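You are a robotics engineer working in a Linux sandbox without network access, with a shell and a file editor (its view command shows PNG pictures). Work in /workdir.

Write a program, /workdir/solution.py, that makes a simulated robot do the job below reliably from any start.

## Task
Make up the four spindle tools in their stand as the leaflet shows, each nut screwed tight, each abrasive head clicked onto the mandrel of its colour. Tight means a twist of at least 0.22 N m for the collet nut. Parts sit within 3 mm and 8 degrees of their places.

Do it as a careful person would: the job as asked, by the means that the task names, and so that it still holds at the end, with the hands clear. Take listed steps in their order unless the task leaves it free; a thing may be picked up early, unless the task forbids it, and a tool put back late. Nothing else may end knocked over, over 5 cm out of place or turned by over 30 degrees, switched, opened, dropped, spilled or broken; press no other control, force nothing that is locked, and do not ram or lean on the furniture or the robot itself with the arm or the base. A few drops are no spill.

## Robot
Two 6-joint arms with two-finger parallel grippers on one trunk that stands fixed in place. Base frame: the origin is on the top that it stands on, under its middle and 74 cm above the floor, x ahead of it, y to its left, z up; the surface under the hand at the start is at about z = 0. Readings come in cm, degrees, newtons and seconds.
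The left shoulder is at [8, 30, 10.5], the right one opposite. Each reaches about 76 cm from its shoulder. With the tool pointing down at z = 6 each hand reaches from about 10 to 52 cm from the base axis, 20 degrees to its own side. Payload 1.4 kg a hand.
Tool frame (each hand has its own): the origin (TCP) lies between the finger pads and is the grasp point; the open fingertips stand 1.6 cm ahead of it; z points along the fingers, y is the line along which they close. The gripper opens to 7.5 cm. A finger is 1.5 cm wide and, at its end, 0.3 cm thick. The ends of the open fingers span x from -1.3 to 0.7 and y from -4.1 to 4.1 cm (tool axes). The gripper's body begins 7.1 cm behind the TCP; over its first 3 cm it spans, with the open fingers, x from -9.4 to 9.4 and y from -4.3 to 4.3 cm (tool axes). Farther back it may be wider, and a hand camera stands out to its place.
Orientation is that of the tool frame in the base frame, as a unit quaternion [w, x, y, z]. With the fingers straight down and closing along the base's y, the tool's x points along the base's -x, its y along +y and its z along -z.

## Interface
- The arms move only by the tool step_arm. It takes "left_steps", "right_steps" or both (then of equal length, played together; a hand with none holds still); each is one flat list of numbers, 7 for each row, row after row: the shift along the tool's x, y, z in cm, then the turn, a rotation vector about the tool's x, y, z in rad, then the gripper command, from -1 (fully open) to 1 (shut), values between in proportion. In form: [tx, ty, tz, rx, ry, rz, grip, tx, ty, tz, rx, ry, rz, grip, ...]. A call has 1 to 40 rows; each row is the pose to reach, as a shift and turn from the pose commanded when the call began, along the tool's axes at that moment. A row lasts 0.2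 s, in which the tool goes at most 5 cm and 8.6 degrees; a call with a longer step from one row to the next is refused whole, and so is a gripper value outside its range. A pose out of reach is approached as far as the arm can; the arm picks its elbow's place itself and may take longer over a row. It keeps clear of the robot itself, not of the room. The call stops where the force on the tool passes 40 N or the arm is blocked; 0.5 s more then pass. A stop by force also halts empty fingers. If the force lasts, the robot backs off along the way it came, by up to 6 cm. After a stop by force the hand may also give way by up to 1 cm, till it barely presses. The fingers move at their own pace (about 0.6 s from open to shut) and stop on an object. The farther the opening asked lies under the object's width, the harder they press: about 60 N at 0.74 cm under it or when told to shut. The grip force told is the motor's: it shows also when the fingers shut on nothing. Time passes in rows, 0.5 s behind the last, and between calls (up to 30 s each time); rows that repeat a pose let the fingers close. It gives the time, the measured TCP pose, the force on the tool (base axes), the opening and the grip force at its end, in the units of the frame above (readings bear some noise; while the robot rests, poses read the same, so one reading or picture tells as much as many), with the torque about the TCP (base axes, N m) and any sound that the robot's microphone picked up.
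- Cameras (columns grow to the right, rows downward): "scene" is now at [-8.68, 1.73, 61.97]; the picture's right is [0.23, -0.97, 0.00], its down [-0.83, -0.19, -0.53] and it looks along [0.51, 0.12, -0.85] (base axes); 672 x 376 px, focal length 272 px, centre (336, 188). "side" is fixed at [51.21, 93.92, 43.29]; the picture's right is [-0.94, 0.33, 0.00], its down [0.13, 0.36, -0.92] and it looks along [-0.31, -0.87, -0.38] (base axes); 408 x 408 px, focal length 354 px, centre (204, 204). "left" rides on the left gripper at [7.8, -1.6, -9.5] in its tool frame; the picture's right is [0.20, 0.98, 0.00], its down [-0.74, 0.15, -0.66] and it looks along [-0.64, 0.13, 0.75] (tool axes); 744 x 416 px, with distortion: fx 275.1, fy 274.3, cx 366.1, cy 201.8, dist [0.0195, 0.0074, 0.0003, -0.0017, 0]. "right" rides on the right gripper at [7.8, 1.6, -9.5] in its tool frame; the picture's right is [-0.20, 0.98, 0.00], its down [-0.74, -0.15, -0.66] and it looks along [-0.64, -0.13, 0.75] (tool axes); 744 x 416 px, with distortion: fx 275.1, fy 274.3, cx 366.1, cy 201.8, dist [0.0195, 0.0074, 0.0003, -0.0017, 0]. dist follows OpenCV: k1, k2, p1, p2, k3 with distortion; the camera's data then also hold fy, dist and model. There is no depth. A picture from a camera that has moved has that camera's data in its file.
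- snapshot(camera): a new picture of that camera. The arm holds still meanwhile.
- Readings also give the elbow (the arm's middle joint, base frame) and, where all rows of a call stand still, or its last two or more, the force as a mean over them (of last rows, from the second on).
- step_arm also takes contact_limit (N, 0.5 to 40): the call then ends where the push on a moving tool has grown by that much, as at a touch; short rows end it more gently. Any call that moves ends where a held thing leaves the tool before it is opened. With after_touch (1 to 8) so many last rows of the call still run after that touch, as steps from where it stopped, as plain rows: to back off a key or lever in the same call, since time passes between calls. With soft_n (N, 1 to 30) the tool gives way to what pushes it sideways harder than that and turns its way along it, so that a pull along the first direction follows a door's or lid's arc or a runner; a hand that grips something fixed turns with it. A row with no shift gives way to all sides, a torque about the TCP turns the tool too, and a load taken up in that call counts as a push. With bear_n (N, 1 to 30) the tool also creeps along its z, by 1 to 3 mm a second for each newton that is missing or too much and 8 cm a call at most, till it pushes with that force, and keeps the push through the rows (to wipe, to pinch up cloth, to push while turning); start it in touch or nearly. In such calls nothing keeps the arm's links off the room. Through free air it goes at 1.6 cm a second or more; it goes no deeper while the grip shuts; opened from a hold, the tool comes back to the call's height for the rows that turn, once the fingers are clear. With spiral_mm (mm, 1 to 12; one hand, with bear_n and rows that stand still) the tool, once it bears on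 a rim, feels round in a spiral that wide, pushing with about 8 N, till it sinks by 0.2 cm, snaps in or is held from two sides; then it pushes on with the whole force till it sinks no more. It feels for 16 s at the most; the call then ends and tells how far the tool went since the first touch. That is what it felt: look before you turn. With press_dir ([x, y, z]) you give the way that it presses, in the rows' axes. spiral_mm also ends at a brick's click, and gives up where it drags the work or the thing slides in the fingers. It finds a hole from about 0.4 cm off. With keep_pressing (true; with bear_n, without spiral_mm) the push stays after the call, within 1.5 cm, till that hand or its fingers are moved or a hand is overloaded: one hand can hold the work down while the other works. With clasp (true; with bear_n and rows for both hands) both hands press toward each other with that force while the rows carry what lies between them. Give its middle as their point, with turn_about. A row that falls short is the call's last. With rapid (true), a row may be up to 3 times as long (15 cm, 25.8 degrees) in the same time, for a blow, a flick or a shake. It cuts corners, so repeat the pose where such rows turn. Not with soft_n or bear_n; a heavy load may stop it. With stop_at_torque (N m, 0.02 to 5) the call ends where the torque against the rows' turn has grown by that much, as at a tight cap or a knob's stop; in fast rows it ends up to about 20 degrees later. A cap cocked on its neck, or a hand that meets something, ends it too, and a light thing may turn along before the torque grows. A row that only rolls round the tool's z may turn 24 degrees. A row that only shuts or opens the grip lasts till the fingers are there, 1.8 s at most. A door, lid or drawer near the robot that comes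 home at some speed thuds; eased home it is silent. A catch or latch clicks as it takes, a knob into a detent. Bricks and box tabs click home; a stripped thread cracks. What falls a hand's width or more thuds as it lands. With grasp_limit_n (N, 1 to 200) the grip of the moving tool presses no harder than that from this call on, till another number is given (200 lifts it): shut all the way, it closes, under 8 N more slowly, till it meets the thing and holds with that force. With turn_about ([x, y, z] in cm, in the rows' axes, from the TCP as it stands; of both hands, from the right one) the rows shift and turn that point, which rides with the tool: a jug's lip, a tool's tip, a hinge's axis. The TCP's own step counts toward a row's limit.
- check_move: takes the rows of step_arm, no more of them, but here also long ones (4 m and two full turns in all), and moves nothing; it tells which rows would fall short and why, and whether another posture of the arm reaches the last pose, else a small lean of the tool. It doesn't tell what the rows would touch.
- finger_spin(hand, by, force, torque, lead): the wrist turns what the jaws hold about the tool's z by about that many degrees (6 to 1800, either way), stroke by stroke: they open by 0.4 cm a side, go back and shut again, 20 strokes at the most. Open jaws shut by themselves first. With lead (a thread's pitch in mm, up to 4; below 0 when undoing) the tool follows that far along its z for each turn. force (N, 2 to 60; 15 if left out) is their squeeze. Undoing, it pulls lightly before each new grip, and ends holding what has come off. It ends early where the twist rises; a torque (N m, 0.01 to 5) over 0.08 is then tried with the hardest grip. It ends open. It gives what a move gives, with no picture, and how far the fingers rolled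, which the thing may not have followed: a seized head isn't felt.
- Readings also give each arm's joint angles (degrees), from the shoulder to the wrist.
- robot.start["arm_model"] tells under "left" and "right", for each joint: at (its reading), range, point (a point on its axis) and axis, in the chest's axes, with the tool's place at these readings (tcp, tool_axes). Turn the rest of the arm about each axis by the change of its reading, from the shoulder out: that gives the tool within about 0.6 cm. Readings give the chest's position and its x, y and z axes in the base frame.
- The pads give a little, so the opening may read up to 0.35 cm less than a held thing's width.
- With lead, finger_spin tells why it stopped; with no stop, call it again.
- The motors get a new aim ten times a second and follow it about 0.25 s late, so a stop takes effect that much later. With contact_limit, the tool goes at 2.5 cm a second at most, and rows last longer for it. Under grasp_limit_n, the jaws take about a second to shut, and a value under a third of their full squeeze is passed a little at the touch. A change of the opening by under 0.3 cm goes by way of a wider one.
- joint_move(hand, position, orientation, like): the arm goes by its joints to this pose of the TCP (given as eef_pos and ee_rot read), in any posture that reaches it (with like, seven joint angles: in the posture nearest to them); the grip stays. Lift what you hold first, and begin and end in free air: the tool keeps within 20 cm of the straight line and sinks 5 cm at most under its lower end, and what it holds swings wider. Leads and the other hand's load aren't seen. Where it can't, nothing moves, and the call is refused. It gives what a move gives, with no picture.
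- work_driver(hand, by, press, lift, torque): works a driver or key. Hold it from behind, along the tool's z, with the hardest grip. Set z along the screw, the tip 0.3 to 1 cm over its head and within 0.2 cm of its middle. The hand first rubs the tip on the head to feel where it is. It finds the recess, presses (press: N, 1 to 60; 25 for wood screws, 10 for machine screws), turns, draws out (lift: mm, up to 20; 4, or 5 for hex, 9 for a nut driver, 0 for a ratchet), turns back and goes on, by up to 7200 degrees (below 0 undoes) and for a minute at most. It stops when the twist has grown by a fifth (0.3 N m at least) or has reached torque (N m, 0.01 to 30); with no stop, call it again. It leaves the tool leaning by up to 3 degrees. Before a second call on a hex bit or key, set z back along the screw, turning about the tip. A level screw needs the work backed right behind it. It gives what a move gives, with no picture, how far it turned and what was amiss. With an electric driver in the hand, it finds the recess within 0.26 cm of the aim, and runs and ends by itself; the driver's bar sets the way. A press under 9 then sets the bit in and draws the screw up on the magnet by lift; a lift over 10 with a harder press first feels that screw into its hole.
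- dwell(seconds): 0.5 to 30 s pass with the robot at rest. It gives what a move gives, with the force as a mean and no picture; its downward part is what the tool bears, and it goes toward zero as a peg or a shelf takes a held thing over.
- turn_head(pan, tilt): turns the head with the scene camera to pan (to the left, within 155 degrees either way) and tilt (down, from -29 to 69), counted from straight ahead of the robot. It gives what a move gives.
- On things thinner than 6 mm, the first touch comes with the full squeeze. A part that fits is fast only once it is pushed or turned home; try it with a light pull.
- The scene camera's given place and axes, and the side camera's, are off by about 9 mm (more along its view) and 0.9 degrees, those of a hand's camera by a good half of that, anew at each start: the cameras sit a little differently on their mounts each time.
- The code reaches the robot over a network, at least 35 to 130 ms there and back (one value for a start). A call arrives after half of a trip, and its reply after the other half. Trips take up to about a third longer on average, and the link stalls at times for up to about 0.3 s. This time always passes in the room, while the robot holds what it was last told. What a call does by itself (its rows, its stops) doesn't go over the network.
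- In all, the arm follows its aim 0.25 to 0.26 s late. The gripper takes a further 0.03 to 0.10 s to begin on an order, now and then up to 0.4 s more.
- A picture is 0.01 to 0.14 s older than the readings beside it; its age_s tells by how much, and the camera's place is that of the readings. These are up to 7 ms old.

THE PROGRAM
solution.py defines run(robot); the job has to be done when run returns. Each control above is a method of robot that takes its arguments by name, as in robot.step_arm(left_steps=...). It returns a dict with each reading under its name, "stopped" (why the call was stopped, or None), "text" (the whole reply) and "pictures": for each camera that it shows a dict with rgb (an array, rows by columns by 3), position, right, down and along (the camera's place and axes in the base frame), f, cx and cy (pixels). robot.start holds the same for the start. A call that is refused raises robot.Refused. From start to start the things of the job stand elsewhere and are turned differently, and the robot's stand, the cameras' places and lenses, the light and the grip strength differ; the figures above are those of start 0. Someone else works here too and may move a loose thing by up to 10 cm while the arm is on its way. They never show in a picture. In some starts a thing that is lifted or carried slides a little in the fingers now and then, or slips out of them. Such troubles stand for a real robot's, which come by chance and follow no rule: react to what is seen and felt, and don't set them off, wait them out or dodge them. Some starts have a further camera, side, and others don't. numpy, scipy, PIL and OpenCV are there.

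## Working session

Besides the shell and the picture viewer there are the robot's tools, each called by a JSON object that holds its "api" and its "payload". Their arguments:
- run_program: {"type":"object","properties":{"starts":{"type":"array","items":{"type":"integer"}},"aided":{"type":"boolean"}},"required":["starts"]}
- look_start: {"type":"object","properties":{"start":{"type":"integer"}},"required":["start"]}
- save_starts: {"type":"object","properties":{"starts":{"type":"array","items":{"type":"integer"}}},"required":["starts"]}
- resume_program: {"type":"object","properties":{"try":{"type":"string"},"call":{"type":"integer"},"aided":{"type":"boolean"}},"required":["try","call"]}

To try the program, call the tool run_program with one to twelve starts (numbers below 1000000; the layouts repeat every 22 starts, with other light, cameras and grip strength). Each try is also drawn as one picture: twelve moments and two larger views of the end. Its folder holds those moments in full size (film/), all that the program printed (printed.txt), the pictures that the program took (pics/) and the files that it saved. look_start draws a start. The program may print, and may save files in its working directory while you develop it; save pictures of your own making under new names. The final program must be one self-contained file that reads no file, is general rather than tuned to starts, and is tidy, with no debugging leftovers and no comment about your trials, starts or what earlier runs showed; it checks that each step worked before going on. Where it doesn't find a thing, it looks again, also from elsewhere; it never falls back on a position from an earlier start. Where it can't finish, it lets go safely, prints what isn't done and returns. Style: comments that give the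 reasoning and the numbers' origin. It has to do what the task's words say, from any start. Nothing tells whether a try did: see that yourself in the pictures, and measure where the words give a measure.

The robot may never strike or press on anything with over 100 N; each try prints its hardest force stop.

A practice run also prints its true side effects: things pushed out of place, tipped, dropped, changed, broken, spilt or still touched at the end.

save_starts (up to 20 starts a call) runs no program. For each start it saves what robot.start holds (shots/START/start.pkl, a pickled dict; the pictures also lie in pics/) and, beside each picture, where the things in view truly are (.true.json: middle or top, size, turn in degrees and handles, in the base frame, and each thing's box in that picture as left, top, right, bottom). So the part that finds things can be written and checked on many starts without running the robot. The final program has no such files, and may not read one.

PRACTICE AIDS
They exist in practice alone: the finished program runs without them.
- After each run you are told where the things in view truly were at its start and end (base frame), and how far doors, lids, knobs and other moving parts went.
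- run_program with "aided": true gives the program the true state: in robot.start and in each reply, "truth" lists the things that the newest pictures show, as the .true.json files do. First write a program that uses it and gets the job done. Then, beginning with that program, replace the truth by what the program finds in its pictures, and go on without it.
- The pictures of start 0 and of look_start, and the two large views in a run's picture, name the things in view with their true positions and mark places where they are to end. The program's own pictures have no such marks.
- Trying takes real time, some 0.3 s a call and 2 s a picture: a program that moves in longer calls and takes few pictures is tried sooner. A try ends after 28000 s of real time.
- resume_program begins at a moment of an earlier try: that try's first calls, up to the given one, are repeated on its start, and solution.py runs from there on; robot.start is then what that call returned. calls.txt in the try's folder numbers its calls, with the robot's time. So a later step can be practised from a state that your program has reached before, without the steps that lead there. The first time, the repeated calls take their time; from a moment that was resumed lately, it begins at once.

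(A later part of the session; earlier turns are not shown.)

```bash
cd /workdir && cat src/e_search.py src/f_planning.py
```

```text
# ---------------------------------------------------------------------------------------------
# Finding things: a pose is scored by how much better the pictures' colours are explained with
# the body there than without it.
# ---------------------------------------------------------------------------------------------

def even_directions(count):
    z = (np.arange(count) + .5) / count * 2 - 1
    angle = np.arange(count) * np.pi * (3 - np.sqrt(5))
    return np.c_[np.sqrt(1 - z * z) * np.cos(angle), np.sqrt(1 - z * z) * np.sin(angle), z]


SIGHTS = even_directions(160)


def probes_of(shape):
    """For each line of sight: points spread over what shows, their materials, and the area."""
    if shape.probes is None:
        centre, radius = shape.ball
        random, count, found = np.random.default_rng(0), 64 if radius < 6 else 200, []
        for sight in SIGHTS:
            across = np.linalg.svd(sight[None])[2][1:]
            flat = (shape.points - centre) @ across.T
            aims = centre + random.uniform(flat.min(0), flat.max(0), (12 * count, 2)) @ across
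            rays = Rays(centre + 200 * sight, unit(aims - centre - 200 * sight), table=False)
            rays.add(shape, np.eye(4))
            hits = np.flatnonzero(rays.index == 0)
            chosen = np.resize(hits, count)
            found.append((rays.points()[chosen], rays.material[chosen],
                          np.ptp(flat, axis=0).prod() * len(hits) / len(aims)))
        shape.probes = [np.array(part) for part in zip(*found)]
    return shape.probes


def resting(shape, x, y, floor, tilt, heading, spin):
    """Poses with the shape's middle over (x, y) and its lowest point at the floor's height."""
    poses = turn(Z, heading) @ turn(Y, tilt) @ turn(Z, spin - heading)
    lowest = (poses[..., Z, :3] @ shape.points[::2].T).min(-1)
    middle = poses[..., :3, :3] @ shape.ball[0]
    poses[..., :3, 3] = np.stack([x - middle[..., X], y - middle[..., Y], floor - lowest], -1)
    return poses


def heights(x, y, bodies):
    """The height of whatever is uppermost at these places."""
    eye = np.array([np.mean(x), np.mean(y), 900.])
    return Rays(eye, unit(np.c_[x, y, 0 * x] - eye), [(b, b.pose) for b in bodies]).points()[:, Z]


class Search:
    STRIDE = 3                              # pixels between the rays that draw the known scene

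    def __init__(self, world, views):
        self.world, self.drawn = world, {}
        for view in views:
            scene = world.frozen().stage(view)
            rays = self.drawn[view] = view.cast(view.lattice(self.STRIDE), scene)
            rays.material[(rays.index < 0) & (rays.points()[:, X] > 77)] = MATERIAL.wall

    def add(self, body):
        for rays in self.drawn.values():
            rays.add(body.shape, body.pose)

    def sample(self, view, points):
        """At points: whether the view shows them, their colour cells, the odds of those as is."""
        rays, pixels = self.drawn[view], view.project(points)
        columns, rows = (view.size - 1 - self.STRIDE // 2) // self.STRIDE + 1
        cell = np.clip((pixels + .5) / self.STRIDE, 0, (columns - 1, rows - 1)).astype(np.int32)
        ray = cell[..., 1] * columns + cell[..., 0]
        material, cells = rays.material[ray], view.cells_at(pixels)
        shown = view.shows(pixels) & (material != MATERIAL.robot)
        shown &= norm(points - rays.eye) < rays.depth[ray] + .5
        return shown, cells, ODDS[material, cells]

    def gain(self, shape, poses, probes=None):
        """For each pose the gain in log odds times area, and the area that showed."""
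        points, materials, areas = probes_of(shape)
        gain, area = np.zeros(len(poses)), np.zeros(len(poses))
        middles = carry(poses, shape.ball[0][None])[:, 0]
        for view, rays in self.drawn.items():
            distance = norm(rays.eye - middles)
            near = view.shows(view.project(middles), -view.focal[0] * shape.ball[1] / distance[:, None])
            near = np.flatnonzero(near)
            for batch in np.array_split(near, len(near) // 3000 + 1):
                sight = np.einsum('nij,ni->nj', poses[batch, :3, :3], rays.eye - middles[batch])
                sight = (sight @ SIGHTS.T).argmax(1)
                shown, cells, as_is = self.sample(view, carry(poses[batch], points[sight, :probes]))
                better = np.clip(ODDS[materials[sight, :probes], cells] - as_is, -4, 4)
                weight = areas[sight] * np.minimum(1, 40 / distance[batch])     # far views blur
                gain[batch] += weight * (better * shown).mean(1)
                # Felt has the table's colour, so it cannot be expected to gain anything.
                area[batch] += weight * (shown * (materials[sight, :probes] != MATERIAL.felt)).mean(1)
        return gain, area

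    def oddness(self, x, y, z):
        """The share of the views in which a point has a colour that the known scene lacks."""
        points, odd, seen = np.stack(np.broadcast_arrays(x, y, z), -1), 0, 0
        for view in self.drawn:
            shown, _, as_is = self.sample(view, points)
            odd, seen = odd + shown * (as_is < 2), seen + shown
        return odd / np.maximum(seen, 1), seen

    def polish(self, shape, start, scatter):
        """Climbs from the arguments of resting() to the best pose nearby."""
        best, scatter = np.array(start, float), np.array(scatter, float)
        for _ in range(6):
            tries = best + self.world.random.normal(size=(120, 6)) * scatter
            tries[:, 2] = np.maximum(tries[:, 2], 0)
            elite = tries[np.argsort(-self.gain(shape, resting(shape, *tries.T))[0])[:12]]
            best, scatter = elite.mean(0), .7 * elite.std(0) + .35 * scatter
        return self.rate(shape, resting(shape, *best))

    def rate(self, shape, pose):
        gain, area = self.gain(shape, pose[None])
        return SimpleNamespace(pose=pose, gain=gain[0], merit=gain[0] / (area[0] + 1e-9))

    def best(self, shape, starts, scatter, count):
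        """The best few distinct poses, each polished, from many rows of arguments of resting()."""
        if not len(starts):
            return []
        gain, found = self.gain(shape, resting(shape, *starts.T), 24 if shape.ball[1] < 6 else 60)[0], []
        for _ in range(count):
            start = starts[gain.argmax()]
            if gain.max() <= 0:
                break
            found.append(self.polish(shape, start, scatter))
            gain[norm(starts[:, :2] - start[:2]) < 3] = 0
        return sorted(found, key=lambda f: -f.gain)

    def fixture(self, kind):
        """A fixture stands flat on the table, turned no more than 40 degrees from the robot."""
        shape = SHAPES[kind]
        x, y = grid(np.arange(10, 75, 1.5), np.arange(-70, 70, 1.5))
        odd = self.oddness(x, y, shape.height * .6)[0] > .4
        k, spin = grid(np.flatnonzero(odd), np.arange(-40, 41, 8) * DEG)
        found = self.best(shape, np.c_[x[k], y[k], np.zeros((len(k), 3)), spin], (1, 1, 0, 0, 0, .07), 4)
        # A place that shows in many views gains most; one that fits has the best merit.
        return max(found, key=lambda f: f.merit**3 * f.gain, default=None)

    def check(self, kind, pose):
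        """Fits a candidate's edges in its nearest views. Gives the body and the share that held."""
        world = self.world.frozen()
        pose, sigmas = at_rest(kind, pose, self.world.bodies)
        body = world.add(Body(kind, pose), sigmas)
        probes = carry(pose, body.shape.points[::5])
        views = [view for view in self.drawn if self.sample(view, probes)[0].mean() > .6]
        views = sorted(views, key=lambda view: norm(place(view.pose) - place(pose)))[:3]
        for view in views[:0:-1]:
            world.fit(view, [body])
        counts, shares = np.transpose([world.fit(view, [body]).get(body, (0, 0)) for view in views] + [(1, 0)])
        return body, counts @ shares / counts.sum()

    def parts(self, kind, count, x, y, tumbled=False, likely=()):
        """Candidates for a loose part over these points or at likely poses, best first. Only a
        part that has tumbled may stand on its head."""
        shape = SHAPES[kind]
        floor = heights(x, y, [b for b in self.world.bodies if b.kind in LANDMARKS])
        if kind == 'felt bob':              # only the rim of its hub stands out
            odd = np.max([self.oddness(x + dx, y + dy, floor + .4)[0] for dx, dy in zip(*grid((-.6, .6), (-.6, .6)))], 0)
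        else:
            odd = self.oddness(x, y, floor + .6 * shape.height)[0]
        k, tilt = grid(np.flatnonzero(odd > .2), (0, np.pi)[:1 + tumbled])
        starts = np.c_[x[k], y[k], floor[k] + .2, tilt, np.zeros((len(k), 2))]
        found = self.best(shape, starts, (.5, .5, .4, .12, 1.5, 1.5), count + 2)
        odd = self.oddness(x, y, floor + .8 * shape.radius)[0]
        k, heading = grid(np.flatnonzero(odd > .4), np.arange(0, 360, 30) * DEG)
        starts = np.c_[x[k], y[k], floor[k], 0 * k + 84 * DEG, heading, heading]
        found += self.best(shape, starts, (.5, .5, .1, .2, .2, 1.), count // 2 + 2)
        found += [self.rate(shape, pose) for pose in likely]
        found = [f for f in found if f.merit > .4 and (tumbled or tilt_of(f.pose) < 120 * DEG)]
        for f in found:
            f.body, f.share = self.check(kind, f.pose)
        return sorted(found, key=lambda f: -f.merit * f.share**3 * f.gain**.3)


def at_rest(kind, pose, others):
    """A rough pose of a loose part put straight if it stands, and the spreads of its errors."""
    if tilt_of(pose) > 9 * DEG:
        return pose, spread(.25, .2, 4, 8)
    x, y, _ = Body(kind, pose).middle()
    under = heights(np.r_[x + .3], np.r_[y + .3], [b for b in others if b.kind in LANDMARKS])[0]
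    pose = shift((x, y, under if under < 1 else place(pose)[Z])) @ turn(Z, heading_of(pose))
    return pose, spread(.25, .01 if under < .1 else .1, .2 if under < .1 else 1.5, 15)


# ---------------------------------------------------------------------------------------------
# Planning. The arm is a set of balls; a ball's distance from a convex solid is taken as its
# largest distance from any face's plane, which is never too optimistic.
# ---------------------------------------------------------------------------------------------

FULL_OPENING = 7.5
FAR = 3.                                    # gaps wider than this are all the same
HIGH = np.array([-15, 5, -45, 0]) * DEG     # shoulder to wrist: the hand drawn in, 30 cm up
OVERHEAD = 11.                              # clears the tallest loose thing, a chuck on a strip
FINGER_GAP = .7                             # between each open finger and the part

# How high on itself each part is held, how far ahead of the TCP, and how wide it is there.
# The collet is taken by the very tips, which must stay above the chuck that it goes into.
GRIPS = {kind: SimpleNamespace(height=height, depth=depth, width=width)
         for kinds, height, depth, width in (
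             (['chuck'], 8.3, .5, 3.2), (['collet'], 2.65, 1.2, 2.38), (['nut'], 1.1, .9, 4.22),
             (['router bit', 'red mandrel', 'blue mandrel', 'yellow mandrel'], 5.8, .6, .98),
             (['flap wheel'], 2.7, .8, 4.36), (['felt bob'], 2.5, .8, 3.2), (['disc pad'], 2.65, .8, 5))
         for kind in kinds}
LEANS, SPINS = np.arange(-20, 140, 6) * DEG, np.arange(0, 360, 10) * DEG


def grasp_of(kind, lean, spin, depth=None):
    """The tool in a part's frame. The fingers close across the part's axis, come from the side
    opposite to spin, and lean away from that axis, the camera's side lowest."""
    grip = GRIPS[kind]
    return (shift(UP * grip.height) @ turn(Z, spin) @ turn(Y, -lean) @ DOWN @
            shift((.1, 0, -(depth or grip.depth))))


def hand_balls(arm, width):
    """Rows of x, y, z and radius in the tool frame; away from the tips they are padded."""
    balls = []
    for z, back, count, inner, thick in ((1.5, -.6, 3, 0, .32), (.8, -1.3, 4, 0, .42),
                                         (0, -2, 4, 0, .56), (-1, -2.9, 4, 0, .85),
                                         (-2, -3.9, 4, .1, 1.25), (-3.3, -5.4, 4, .2, 1.85),
                                         (-4.6, -8, 5, .3, 2.4), (-5.8, -9.8, 6, .2, 2.75)):
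        balls += [(x, side * (width + inner + thick) / 2, z, (thick - inner) / 2) for side in (-1, 1)
                  for x in np.linspace(back + thick / 3, .56 - thick / 3, count)]
    balls += [(x, y, -7.6, 1.7) for x in np.linspace(-8.5, -.4, 5) for y in (-3.1, -1, 1, 3.1)]
    side = place(CAMERA_MOUNTS[arm.name])[Y]
    balls += [(8.5, side, -10.8, 2.1)] + [(x, side * (x + 4) / 12, -11.7, 1.4) for x in (0, 2, 4, 6)]
    return np.array(balls + [(-8, 0, -9.8, 2.3), (-4.4, 0, -11.5, 3.7), (-4.4, 0, -15.5, 3.7)])


LIMB_BALLS = {1: np.array([(0, 0, z, 4.2) for z in (3, 9, 15, 21, 26.4)]),
              2: np.array([(x, 0, 6 * min(x / 6, 1), 4.5) for x in (6, 12, 18, 24.5)]),
              3: np.array([(0, 0, -7, 4.2), (6.7, 0, -6.7, 4.7)])}


def load_balls(shape, in_hand):
    """Points on a held part's rims."""
    points = shape.points[::2]
    return np.c_[carry(in_hand, points), np.zeros(len(points))]


def gaps(centres, radii, obstacles, floor=0.):
    """The smallest gap, for each row of balls, to the floor and the obstacles."""
    flat, radius = centres.reshape(-1, 3), np.resize(radii, centres.size // 3)
    x, y, z = np.ascontiguousarray(flat.T)
    gap = np.minimum(z - radius - floor, FAR)
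    for shape, pose in obstacles:
        corners = carry(pose, shape.points)
        low, high = corners.min(0) - FAR, corners.max(0) + FAR
        near = np.flatnonzero((y + radius > low[Y]) & (y - radius < high[Y]))
        near = near[(z[near] - radius[near] < high[Z]) & (x[near] + radius[near] > low[X]) &
                    (x[near] - radius[near] < high[X])]
        if len(near):
            local = (flat[near] - place(pose)) @ pose[:3, :3]
            apart = np.min([(local @ s.planes[:, :3].T + s.planes[:, 3]).max(1) for s in shape.solids], 0)
            gap[near] = np.minimum(gap[near], apart - radius[near])
    return gap.reshape(centres.shape[:-1]).min(-1)


class Planner:
    def __init__(self, world):
        self.world, self.clutter = world, []

    def obstacles(self, arm, without=()):
        bodies = [b for b in self.world.bodies + self.clutter if b not in without and b.holder is not arm]
        found = [(b.shape, self.world.pose_of(b)) for b in bodies] + [(FOOTINGS, np.eye(4))]
        other = self.world.other(arm)
        if other in without:
            return found
        frames = other.frames(other.joints)
        found += [(shape, frames[k]) for k, shape in LIMBS.items()] + [(STALK, frames[6])]
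        return found + [(shape, frames[6] @ shift((0, side * other.width / 2, 0)))
                        for side, shape in FINGERS.items()]

    def clearance(self, arm, joints, width, load=None, without=()):
        """At each row of joints the gap round the arm, and the height of its lowest point.
        The load is a held part's balls."""
        frames, hand = arm.frames(joints), hand_balls(arm, width)
        hand = hand if load is None else np.vstack([hand, load])
        balls = {6: hand, 2: LIMB_BALLS[2], 3: LIMB_BALLS[3]}
        centres = np.concatenate([carry(frames[:, k], b[:, :3]) for k, b in balls.items()], 1)
        radii = np.concatenate([b[:, 3] for b in balls.values()])
        gap = gaps(centres, radii, self.obstacles(arm, without))
        own = np.concatenate([carry(frames[:, 1], LIMB_BALLS[1][:, :3]),
                              carry(frames[:, 0], np.array([(0, 0, 3.), (1, 0, 8)]))], 1)
        apart = norm(centres[:, :len(hand), None] - own[:, None]) - hand[:, 3, None] - 4.8
        return np.minimum(gap, apart.min((1, 2))), (centres[..., Z] - radii).min(1)

    def path(self, arm, goal, width, without=()):
        """Corners of a free path in joint space: straight if it can be, else by way of height.
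        Since things may have been moved, it keeps overhead except near its ends."""
        load = load_balls(arm.load.shape, arm.load.pose) if arm.load else None
        start = arm.joints
        end_gaps, end_lows = self.clearance(arm, np.array([start, goal]), width, load, without)

        def free(corners, climb):
            legs = [np.linspace(a, b, int(abs(b - a).max() / (2 * DEG)) + 2)
                    for a, b in zip(corners, corners[1:])]
            joints = np.vstack(legs)
            tips = place(arm.tool(joints))
            off = tips[:, None] - tips[[0, -1]]
            gap, low = self.clearance(arm, joints, width, load, without)
            # Near its ends a path cannot be asked for more room than the ends have.
            return ((gap > (.8 * end_gaps - .05 + .2 * norm(off)).min(1).clip(max=2.5)).all() and
                    (low > (end_lows - 1 + climb * norm(off[..., :2])).min(1).clip(max=OVERHEAD)).all())

        def raised(joints, part):
            return np.r_[joints[0], joints[1:5] + part * (HIGH - joints[1:5]), joints[5]]

        def above(joints):
            """A hand's height straight up, leaning outward as far as the wrist then needs."""
            tool = arm.tool(joints)
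            leans = np.array([nudged(tool, (0, 0, 7, *(a * DEG * np.array([np.sin(joints[0]), -np.cos(joints[0]), 0]))))
                              for a in range(0, 41, 5)])
            found = arm.joints_for(leans)
            return list(found[joint_room(found) > 3 * DEG][:1])

        ways = [[]] + [[raised((start + goal) / 2, part)] for part in (.3, .6)]
        outs, ins = ([[], above(end)] + [[raised(end, part)] for part in (.3, .6, 1)] +
                     [above(end) + [raised(end, 1)]] for end in (start, goal))
        ways += [out + into[::-1] for out in outs for into in ins]
        ways.sort(key=lambda way: abs(np.diff([start, *way, goal], axis=0)).max(1).sum() + .2 * len(way))
        for _ in range(40):
            wander = self.world.random.normal(size=(2, 6)) * (.2, .15, .15, .3, .3, .5)
            way = np.array([raised(start, .5), raised(goal, .5)]) + wander
            ways.append(list(np.clip(way, JOINT_LOW + .1, JOINT_HIGH - .1)))
        return next((way + [goal] for climb in (.5, 0) for way in ways if free([start, *way, goal], climb)), None)

    def viewpoint(self, arm, points, weights, near, around=None):
        """Corners of a path to where the hand's camera sees the most weight of these points, and
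        what each is worth from there. Closer than near is worth no more. If joints are given to
        stay around, the view is sought there."""
        random = self.world.random
        if around is None:
            towards = points[weights > 0] - BASES[arm.name]
            bearings = (np.arctan2(towards[:, Y], towards[:, X]) / DEG).clip(-140, 140)
            low = (max(bearings.min() - 40, -130), -40, -50, -70, -50, -112)
            high = (min(bearings.max() + 40, 130), 70, 60, -5, 50, 112)
            joints, around, hurry = random.uniform(low, high, (12000, 6)) * DEG, arm.joints, .06
        else:
            joints, hurry = around + (random.normal(size=(4000, 6)) * (6, 14, 14, 18, 10, 15) - (0, 10, 5, 0, 0, 0)) * DEG, .4
        cameras = arm.tool(joints) @ arm.mount()
        keep = (cameras[:, Z, Z] < -.4) & (place(cameras)[:, Z] > OVERHEAD + 7) & (joint_room(joints) > 3 * DEG)
        joints, cameras = joints[keep], cameras[keep]
        local = carry(inverse(cameras), points)
        across, down = (local[..., k] / np.maximum(local[..., Z], .1) for k in (X, Y))
        # The picture spans 1.3 by 0.72 each way; the fingers fill a wedge from its middle down.
        shown = (abs(across) < 1.2) & (abs(down) < .66) & (down < np.maximum(-.2, abs(across) - .7))
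        sight = place(cameras)[:, None] - points
        steep = np.clip(2 * unit(sight)[..., Z] - .4, 0, 1)
        worth = shown * np.minimum(1, near / norm(sight)) * steep / (1 + .3 * across**2)
        best = np.argsort(-worth @ weights * (1 - hurry * abs(joints - around).max(1)))[:600]
        for batch in np.array_split(best, 6) if len(best) > 5 else ():
            gap, low = self.clearance(arm, joints[batch], FULL_OPENING)
            for k in batch[(gap >= FAR - .5) & (low > OVERHEAD + 1.5)][:2]:
                way = self.path(arm, joints[k], FULL_OPENING)
                if way and worth[k] @ weights > 0:
                    return way, worth[k]
        return None, 0 * weights

    def strain(self, arm, body, pose, grasps, rise):
        """The cost of each grasp of a body at a pose, as the hand comes down on it from a height
        and goes up again; infinite where a joint comes near its stop or the hand near anything."""
        joints = arm.joints_for(shift(np.outer((0, .5, 1), UP * rise))[:, None] @ pose @ grasps)
        room, cost = joint_room(joints).min(0) / DEG, np.full(len(grasps), np.inf)
        able = np.flatnonzero(room > 4)
        if len(able):
            joints, width = joints[:, able], GRIPS[body.kind].width + 2 * FINGER_GAP
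            gap = self.clearance(arm, joints.reshape(-1, 6), width, without=(body, self.world.other(arm)))[0]
            hand = hand_balls(arm, width)
            own = gaps(carry(grasps[able], hand[:, :3]), hand[:, 3], [(body.shape, np.eye(4))], -99)
            gap = np.minimum(gap.reshape(3, -1).min(0), own + .2)
            # An arm that is nearly straight needs large, uncertain joint moves for small steps.
            straight = np.maximum(-joints[..., 2].min(0) / DEG - 35, 0) / 15
            cost[able] = np.where(gap > .1, 8 / room[able] + .25 / np.maximum(gap, .1) + straight, np.inf)
        return cost
```

```bash
cd /workdir && cat src/g_motion.py src/h_survey.py
```

```text
# ---------------------------------------------------------------------------------------------
# Driving the robot. Every move is given from the measured pose, so that whatever the soft
# joints left over from the move before is made up for.
# ---------------------------------------------------------------------------------------------

class Trouble(Exception):
    """A step did not work as it should."""


def row_share(joints):
    """The steps between rows of joints, as shares of the 5 cm and 8.6 degrees that a row may go."""
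    tools = chain(joints)[:, 6]
    steps = as_step(inverse(tools[:-1]) @ tools[1:])
    return np.maximum(norm(steps[:, :3]) / 4.5, norm(steps[:, 3:]) / (8.3 * DEG))


class Driver:
    def __init__(self, robot):
        self.robot, self.world = robot, World()
        self.planner, self.arms = Planner(self.world), list(self.world.arms.values())
        self.opening = {arm: FULL_OPENING for arm in self.arms}
        self.views, self.heard = [], ''
        self.read(robot.start)

    def read(self, reply):
        self.reply = reply
        self.heard += ' '.join(line for line in reply['text'].split('\n') if line.startswith('heard'))
        for arm in self.arms:
            arm.read(reply)
        return reply

    def rows(self, arm, joints, **options):
        """Plays rows of joint readings, 0.2 s each, and returns why they stopped, if they did."""
        joints = np.vstack([arm.joints, joints])
        parts = row_share(joints).astype(int) + 1
        joints = np.vstack([np.linspace(a, b, n + 1)[1:] for a, b, n in zip(joints, joints[1:], parts)])
        origin, tools = chain(arm.joints)[6], chain(joints)[:, 6]
        grip = 1 - 2 * self.opening[arm] / FULL_OPENING
        for first in range(0, len(tools), 40):
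            steps = as_step(inverse(origin) @ tools[first:first + 40])
            options[arm.name + '_steps'] = np.c_[steps, np.full(len(steps), grip)].ravel().tolist()
            if self.read(self.robot.step_arm(**options))['stopped']:
                break
            origin = tools[first:first + 40][-1]
        if arm.load and arm.width < .3:
            raise Trouble(f'the {arm.load.kind} slipped out of the fingers')
        return self.reply['stopped']

    def follow(self, arm, corners):
        """Runs along a planned path, easing into each corner, since the arm lags by 0.25 s."""
        rows, start = [], arm.joints
        for end in corners:
            for count in itertools.count(2):
                t = np.linspace(0, 1, count + 1)[:, None]
                joints = start + (end - start) * (t - .13 * np.sin(2 * np.pi * t))
                if row_share(joints).max() < 1:
                    break
            rows, start = rows + list(joints[1:]), end
        if self.rows(arm, rows):
            raise Trouble(f'the {arm.name} arm was stopped on its way: {self.reply["stopped"]}')

    def travel(self, arm, joints, without=()):
        way = self.planner.path(arm, joints, max(arm.width, self.opening[arm]), without)
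        if not way:
            raise Trouble(f'no free path for the {arm.name} arm')
        self.follow(arm, way)

    def slide(self, arm, tool, step=1.2, rest=0, **options):
        """Moves the tool straight to a true pose, by so many cm a row."""
        start = arm.tool()
        change = np.r_[place(tool) - place(start), as_step(tool @ inverse(start))[3:]]
        count = int(max(norm(change[:3]) / step, norm(change[3:]) / (6 * DEG))) + 1
        joints = arm.joints_for(np.array([nudged(start, change * min(k / count, 1))
                                          for k in range(1, count + rest + 1)]))
        if joint_room(joints).min() < 0:
            raise Trouble(f'the {arm.name} arm cannot reach')
        return self.rows(arm, joints, **options)

    def grip(self, arm, opening, **options):
        self.opening[arm] = min(opening, FULL_OPENING)
        self.rows(arm, [arm.joints] * 2, **options)
        return arm.width

    def park(self, arm):
        """Draws the arm in and swings it outward, where it is out of the way and out of view."""
        joints = np.r_[np.sign(BASES[arm.name][Y]) * 60 * DEG, HIGH, 0]
        if abs(arm.joints - joints).max() > 3 * DEG:
            self.travel(arm, joints)

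    def picture(self, camera):
        view = self.world.view(camera, self.robot.snapshot(camera=camera)['pictures'][camera])
        self.views.append(view)
        return view

    def look(self, camera, **options):
        return self.world.fit(self.picture(camera), **options)

    def head_picture(self, point):
        pan = np.arctan2(point[Y], point[X] + 16) / DEG         # the head turns 16 cm behind the origin
        self.read(self.robot.turn_head(pan=float(pan), tilt=56.))
        return self.picture('scene')


# ---------------------------------------------------------------------------------------------
# Getting to know the bench, and keeping track of what lies on it.
# ---------------------------------------------------------------------------------------------

# Large things first: what they explain in the pictures is then not taken for something small.
NEEDED = {'chuck': 4, 'flap wheel': 1, 'disc pad': 1, 'nut': 4, 'collet': 4, 'felt bob': 1,
          **dict.fromkeys(SHANKS.values(), 1)}
SURE = .5           # a part that is there shows over 0.6 of its edges, an empty place under 0.4


class Surveyor(Driver):
    def __init__(self, robot):
        super().__init__(robot)
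        self.stand, self.fast, self.tumbled = None, [], set()   # fast: the parts in the stand
        self.lost = []                      # parts that are no longer where they were believed

    def all(self, kind):
        return [body for body in self.world.bodies if body.kind == kind]

    def missing(self):
        return {kind: count - len(self.all(kind)) for kind, count in NEEDED.items() if count > len(self.all(kind))}

    def bench(self, spacing, centres=(), radius=np.inf):
        """Points on the table within the arms' reach, or those of them near some centres.
        The table is 130 cm long, with the stand in its middle."""
        x, y = grid(np.arange(-5, 65, spacing), place(self.stand.pose)[Y] + np.arange(-63, 63, spacing))
        reach = np.min([np.hypot(x - bx, y - by) for bx, by, _ in BASES.values()], 0)
        near = np.min([np.hypot(x - cx, y - cy) for cx, cy, _ in centres] or [0 * x], 0)
        return np.c_[x, y, 0 * x][(5 < reach) & (reach < 66) & (near < radius)]

    def rise(self):
        """Lifts both hands straight up, before anything is known of what stands round them."""
        for arm in self.arms:
            self.slide(arm, nudged(arm.tool(), (-2, 0, 20 - place(arm.tool())[Z], 0, -25 * DEG, 0)), 2.5)
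            self.park(arm)

    def add_fixtures(self, search, kinds, sigmas):
        for kind in kinds:
            found = not self.all(kind) and search.fixture(kind)
            if found and found.merit > 1.5:
                search.add(self.world.add(Body(kind, found.pose), sigmas))

    def find_stand(self):
        for spread_out in (18, 0, 36):
            for y in {-spread_out, spread_out}:
                self.head_picture((30, y))
            self.add_fixtures(Search(self.world, self.views), ('stand', 'block'), spread(2, 0, 0, 3))
            if self.all('stand'):
                self.stand, = self.all('stand')
                # The leaflet stands 23 cm behind it; until it is found it may be anywhere along there.
                self.planner.clutter = [Body('leaflet', self.stand.pose @ shift((21, y, 0))) for y in (-40, 0, 40)]
                return self.refit()
        raise Trouble('the stand was not found')

    def marks(self):
        return np.vstack([carry(b.pose, b.shape.solids[0].points) for b in self.world.bodies if b.kind in LANDMARKS])

    def calibrate(self, arm):
        """A hand's camera learns its arm's errors on the fixtures."""
        marks, learnt = self.marks(), 0
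        for _ in range(10):
            weights = self.world.random.uniform(.3, 1, len(marks))
            way, _ = self.planner.viewpoint(arm, marks, weights, 35)
            if way:
                self.follow(arm, way)
                learnt += bool(self.look(arm.name, fingers=True))
            if learnt == 2:
                return
        raise Trouble(f'the {arm.name} camera could not be matched to the stand')

    def scan(self, arm, cells, need, most):
        """Takes pictures of cells on the table for as long as a view is worth a good part of what
        they still need, which is counted down. A fixture in view keeps the picture's pose right."""
        marks, mine = self.marks(), cells[:, Y] * BASES[arm.name][Y] > 0
        enough = min(len(cells) * .2, 28)
        for _ in range(most):
            weights = np.r_[need.clip(0) * (.3 + mine), np.full(len(marks), .4 * enough / len(marks))]
            if weights[:len(cells)].sum() < enough:
                break
            way, worth = self.planner.viewpoint(arm, np.vstack([cells, marks]), weights, 28)
            if worth[:len(cells)] @ weights[:len(cells)] < enough:
                break
            self.follow(arm, way)
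            self.look(arm.name)
            need -= worth[:len(cells)]

    def refit(self):
        """Old pictures again, with all that has been learnt since."""
        for view in self.views:
            self.world.fit(view)
        return Search(self.world, [view for view in self.views if view.fitted])

    def survey(self):
        self.rise()
        self.find_stand()
        cells = self.bench(4.)
        need = np.full(len(cells), 2.2)
        for arm in self.arms:
            self.calibrate(arm)
            # The arm is over the middle now, so the head sees where it was parked.
            self.world.fit(self.head_picture((20, 1.5 * BASES[arm.name][Y])))
            self.scan(arm, cells, need, 10)
            self.park(arm)
            self.add_fixtures(self.refit(), ('block', 'leaflet', 'rack', 'long strip', 'short strip'),
                              spread(.5, 0, 0, 2))
            if self.all('leaflet'):
                self.planner.clutter = []
        if 'side' in self.robot.start['pictures']:
            self.look('side')
        search, slots = self.refit(), self.slots()
        if slots:
            gains = np.array([search.gain(SHAPES[kind], np.array(slots))[0] for kind in SHANKS.values()])
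            order = max(itertools.permutations(range(4)), key=lambda order: gains[range(4), order].sum())
            for kind, k in zip(SHANKS.values(), order):
                search.add(self.world.add(Body(kind, slots[k]), spread(.08, .05, 1, 0)))
        self.take_stock(search, self.bench(.8))
        self.restock()

    def slots(self):
        return [rack.pose @ shift((0, y, RACK_FLOOR)) for rack in self.all('rack') for y in RACK_SLOTS]

    def take_stock(self, search, points):
        """Adds the missing parts to the world, as far as they show over these points."""
        for kind, count in self.missing().items():
            likely = [b.pose for b in self.lost if b.kind == kind] + self.slots() * (kind in SHANKS.values())
            for found in search.parts(kind, count, points[:, X], points[:, Y], kind in self.tumbled, likely):
                others = [b for b in self.world.bodies if b.kind in NEEDED and not b.holder and
                          (b.kind == kind or b not in self.fast)]
                apart = all(norm(found.body.middle() - b.middle()) > 2 for b in others)
                if apart and found.share > SURE and kind in self.missing():
                    pose, sigmas = at_rest(kind, found.body.pose, self.world.bodies)
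                    search.add(self.world.add(Body(kind, pose), sigmas))
        self.lost = [body for body in self.lost if body.kind in self.missing()]

    def restock(self):
        """Looks for missing parts with new pictures, in widening circles round their last places."""
        for radius in (13, 26, np.inf, np.inf):
            self.views = self.views[:0] if len(self.views) > 8 or radius < 20 else self.views
            centres = [body.middle() for body in self.lost]
            if not self.missing():
                break
            if not centres and radius < np.inf:
                continue
            cells = self.bench(3. if radius < 20 else 4., centres, radius)
            need = np.full(len(cells), 1.8)
            for arm in sorted(self.arms, key=lambda arm: norm(cells - BASES[arm.name]).mean()):
                if (need > .5).mean() > .1:
                    self.park(self.world.other(arm))
                    self.scan(arm, cells, need, 8)
            self.take_stock(Search(self.world, [view for view in self.views if view.fitted]),
                            self.bench(.8, centres, radius))

    def lose(self, body):
        if body.holder:
            body.pose, body.holder.load, body.holder = self.world.pose_of(body), None, None
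            self.tumbled.add(body.kind)
        self.world.remove(body)
        self.lost.append(body)

    def audit(self, seen):
        """Loose parts whose edges and colours both are gone from the last picture have been
        moved. They are sought in that same picture first."""
        view = self.views[-1]
        for body, (count, share) in seen.items():
            if body.kind in NEEDED and body not in self.fast and not body.holder and count > 30 and share < .4:
                world = self.world.frozen()
                world.bodies.remove(body)
                if Search(world, [view]).rate(body.shape, body.pose).merit < .8:
                    self.lose(body)
                    self.take_stock(Search(self.world, [view]), self.bench(.8, [body.middle()], 13))
```

```bash
cd /workdir && cat src/i_handling.py
```

```text
# ---------------------------------------------------------------------------------------------
# Picking parts up and putting them down.
# ---------------------------------------------------------------------------------------------

TURNED = (np.arange(len(SPINS))[:, None] + np.arange(len(SPINS))) % len(SPINS)
TOUCH = 9           # N; the joints' friction alone changes the force reading by up to 8
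# How a held part may lie off, along the tool's axes: the pads leave it no play along y.
IN_HAND = np.array([.25, .04, .3, .7 * DEG, 4 * DEG, 1.5 * DEG])


class Handler(Surveyor):
    def rise_for(self, body, pose):
        """How far above a pose a part is free of all that is in or round it, and open fingers are
        free of the part."""
        x, y = grid(*[np.linspace(-1, 1, 13) * body.shape.radius] * 2)
        x, y, _ = (np.c_[x, y, 0 * x][np.hypot(x, y) <= body.shape.radius] + body.middle(pose)).T
        top = heights(x, y, [b for b in self.world.bodies if b is not body and not b.holder]).max()
        bottom = carry(pose, body.shape.points)[:, Z].min()
        return max(top + 1 - bottom, 4.2 if body.kind in SHANKS.values() else 3.2)

    def free_spots(self, body):
        """A few places on the table with room round them, those that both arms reach first."""
        points = self.bench(2.)
        reach = np.array([norm(points - base) for base in BASES.values()])
        others = [(b.shape, b.pose) for b in self.world.bodies if b is not body and not b.holder]
        ring = np.array([(4 * np.cos(a), 4 * np.sin(a), .5) for a in SPINS[::4]] + [(0, 0, .5)])
        room = gaps(points[:, None] + ring, np.zeros(len(ring)), others + [(FOOTINGS, np.eye(4))], -FAR)
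        worth = np.where((room > .5) & (reach.min(0) > 20), room - .3 * np.maximum(reach.max(0), 40), -np.inf)
        spots = []
        while len(spots) < 9 and np.isfinite(worth.max()):
            spots.append(points[worth.argmax()])
            worth[norm(points - spots[-1]) < 7] = -np.inf
        return spots

    def plan_leg(self, body, goal, relay=True):
        """The arm, the grasp and the pose to carry a part to: its goal if one grasp suits both
        ends, else a place on the table from where it can be taken anew, by either arm."""
        lying = tilt_of(body.pose) > 45 * DEG
        depth = 1.35 if lying and body.kind in SHANKS.values() else None    # the table is near
        grasps = grasp_of(body.kind, *grid(LEANS, SPINS), depth)

        def costs(pose):
            rise = self.rise_for(body, pose)
            found = [self.planner.strain(arm, body, pose, grasps, rise) for arm in self.arms]
            return np.reshape(found, (2, len(LEANS), len(SPINS)))

        # Axes from here on: arm, lean, how the part is turned when set down, spin of the grasp.
        # The more the hand leans, the less its camera sees of the top of things.
        leaning = (abs(LEANS - 15 * DEG) / (35 * DEG))[:, None, None]**2
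        here = costs(body.pose)[:, :, None] + leaning
        there = costs(goal)[..., TURNED]
        if body.kind == 'chuck':
            there[:, :, abs(np.sin(SPINS)) > .01] = np.inf
        plans = [(here + there, goal)]
        # A part that can be gripped with little lean can at least be stood up afterwards.
        onward = np.minimum(there.min(2, keepdims=True), 20 if lying else np.inf) + 3 * leaning
        for tilt, headings in ((0, [0]), (np.pi / 2, SPINS[::6])):
            if not relay or not np.isfinite(here.min()) or min(p[0].min() for p in plans) < (15 if tilt else 7):
                break
            for spot, heading in itertools.product(self.free_spots(body), headings):
                pose = resting(body.shape, *spot, tilt, heading, 0)
                between = costs(pose)[..., TURNED]
                plans.append((here + between + (between + onward).min((0, 1, 3))[:, None] + 3, pose))
        total, pose = min(plans, key=lambda plan: plan[0].min())
        arm, lean, turned, spin = np.unravel_index(total.argmin(), total.shape)
        return SimpleNamespace(body=body, start=body.pose, goal=goal, pose=pose @ turn(Z, SPINS[turned]),
                               arm=self.arms[arm], grasp=grasp_of(body.kind, LEANS[lean], SPINS[spin], depth),
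                               last=pose is goal, cost=total.min())

    def settle(self, arm, tool, **options):
        """Slides to a true pose, and again if the joints' friction has kept the tool off it."""
        for _ in range(3):
            if self.slide(arm, tool, **options) or norm(place(arm.tool()) - place(tool)) < .08:
                break
        return self.reply['stopped']

    def examine(self, arm, body, sigmas, poses=()):
        """Takes a picture and fits a part anew in it, from the best of these poses if some are
        given. Returns the share of its edges that were found, None if too few should show."""
        view = self.picture(arm.name)
        self.audit(self.world.fit(view, [b for b in self.world.bodies if b is not body], fingers=True))
        if not view.fitted:
            return None
        if len(poses) > 1:
            body.pose = max((self.try_pose(view, body, pose, sigmas) for pose in poses), key=lambda t: t[0])[1]
        before = body.pose
        self.world.doubt(body, sigmas)
        count, share = self.world.fit(view, [body]).get(body, (0, 0))
        if share < SURE:
            body.pose = before
        return share if count > 20 else None

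    def try_pose(self, view, body, pose, sigmas):
        world = self.world.frozen()
        world.bodies.remove(body)
        twin = world.add(Body(body.kind, pose, holder=body.holder), sigmas)
        world.fit(view, [twin])
        count, share = world.fit(view, [twin]).get(twin, (0, 0))
        return share * count / (count + 5), twin.pose

    def confirm(self, arm, body):
        """Makes sure that a loose part is still there, and how it lies."""
        poses, sigmas = [body.pose], at_rest(body.kind, body.pose, self.world.bodies)[1]
        if tilt_of(body.pose) > 45 * DEG or body.kind in self.tumbled:
            poses.append(body.pose @ shift(UP * body.shape.height) @ turn(X, np.pi))     # end for end
        if body.kind == 'chuck':
            poses = [body.pose @ turn(Z, spin) for spin in SPINS[:18:2]]                # the flats
        share = self.examine(arm, body, sigmas, poses)
        if share is not None and share < SURE:
            self.lose(body)
            self.take_stock(Search(self.world, self.views[-1:]), self.bench(.8, [body.middle()], 13))
            raise Trouble(f'the {body.kind} is not where it was')
        return share is not None

    def pick(self, leg):
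        """Takes a part, after a look from overhead and one from just above it. Returns the leg as
        it was planned last."""
        body = leg.body
        rise = shift(UP * self.rise_for(body, body.pose))
        self.park(self.world.other(leg.arm))
        ring = body.middle() + np.array([(r * np.cos(a), r * np.sin(a), 0) for r in (2, 8) for a in SPINS[::3]])
        way, _ = self.planner.viewpoint(leg.arm, ring, np.repeat((3, 1), 12), 20,
                                        leg.arm.joints_for(rise @ body.pose @ leg.grasp))
        if way:
            self.opening[leg.arm] = FULL_OPENING
            self.follow(leg.arm, way)
            self.confirm(leg.arm, body)
        for looks in range(4):
            change = as_step(inverse(leg.start) @ body.pose)
            if norm(change[:3]) > .6 or norm(change[3:]) > 8 * DEG:
                leg = self.plan_leg(body, leg.goal)
            elif looks:
                break
            if self.lost or not np.isfinite(leg.cost) or looks == 3:
                raise Trouble(f'there is no sure way to the {body.kind}')
            self.park(self.world.other(leg.arm))
            self.opening[leg.arm] = GRIPS[body.kind].width + 2 * FINGER_GAP
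            self.travel(leg.arm, leg.arm.joints_for(rise @ body.pose @ leg.grasp))
            self.confirm(leg.arm, body)
        arm, tool = leg.arm, body.pose @ leg.grasp
        self.views = []
        try:
            self.slide(arm, shift(UP * .3) @ tool, .8)
            if self.reply['stopped'] or self.settle(arm, tool):
                raise Trouble(f'the fingers met something on the way to the {body.kind}')
            self.take(arm, body)
        finally:
            self.slide(arm, rise @ tool)
        return leg

    def take(self, arm, body):
        """Shuts the fingers on a part. They centre it between them and set it square to them."""
        grip = GRIPS[body.kind]
        if not -.5 < self.grip(arm, 0) - grip.width < .25:          # the pads give up to 0.35
            self.grip(arm, grip.width + 2 * FINGER_GAP)
            raise Trouble(f'the fingers did not shut on the {body.kind}')
        pose = inverse(arm.tool()) @ body.pose @ shift(UP * grip.height)
        square = nudged(pose, np.r_[0, -pose[Y, 3], 0, np.cross(axis_of(pose), unit(axis_of(pose) * (1, 0, 1)))])
        body.pose, body.holder, arm.load = square @ shift(-UP * grip.height), arm, body
        self.world.doubt(body, IN_HAND / 3)

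    def check_load(self, arm):
        """Sees how the part sits in the fingers; it may have slid along them or swung round."""
        body = arm.load
        if (self.examine(arm, body, IN_HAND) or 0) > SURE + .1:
            return
        poses = [shift(axis_of(body.pose) * slid) @ turn(Y, swung * DEG) @ body.pose
                 for slid, swung in zip(*grid((-.8, 0, .8, 1.6), (-30, -15, 0, 15, 30)))]
        if (self.examine(arm, body, IN_HAND, poses) or 1) < SURE:
            raise Trouble(f'it is not clear how the {body.kind} sits in the fingers')

    def aim(self, arm, pose, tool=None):
        """The tool's pose that brings its load to a pose: for a round part, the one nearest to a
        given pose of the tool or to the present one."""
        if arm.load.kind in ROUND:
            pose = laid_on((arm.tool() if tool is None else tool) @ arm.load.pose, pose)
        return pose @ inverse(arm.load.pose)

    def bring(self, leg):
        """Carries the part to above where the leg ends."""
        arm, body = leg.arm, leg.body
        self.check_load(arm)
        above = shift(UP * self.rise_for(body, leg.pose)) @ leg.pose
        joints = arm.joints_for(self.aim(arm, above, above @ leg.grasp))
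        if joint_room(joints) < 0:
            raise Trouble(f'the {body.kind} has swung too far in the fingers')
        self.travel(arm, joints)
        self.check_load(arm)

    def let_go(self, arm):
        """Opens the fingers and lifts them clear."""
        body = arm.load
        body.pose, body.holder, arm.load = self.world.pose_of(body), None, None
        self.world.doubt(body, spread(.2, .2, 2, 4))
        self.grip(arm, max(arm.width, GRIPS[body.kind].width) + 2 * FINGER_GAP)
        self.views = []
        self.withdraw(arm, self.rise_for(body, body.pose))

    def withdraw(self, arm, rise):
        """Lifts the hand straight up, as much of the way as its joints allow."""
        tools = shift(np.outer(np.linspace(1, .1, 10), UP * rise)) @ arm.tool()
        for tool in tools[joint_room(arm.joints_for(tools)) > DEG][:1]:
            self.slide(arm, tool)

    def set_down(self, arm, pose):
        """Lowers the load on to the table and lets go."""
        body = arm.load
        self.slide(arm, self.aim(arm, shift(UP * .5) @ pose), .8, contact_limit=2 * TOUCH)
        self.slide(arm, self.aim(arm, shift(UP * -.2) @ pose), .2, contact_limit=TOUCH)
        self.let_go(arm)
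        body.pose = at_rest(body.kind, laid_on(body.pose, pose), self.world.bodies)[0]
```

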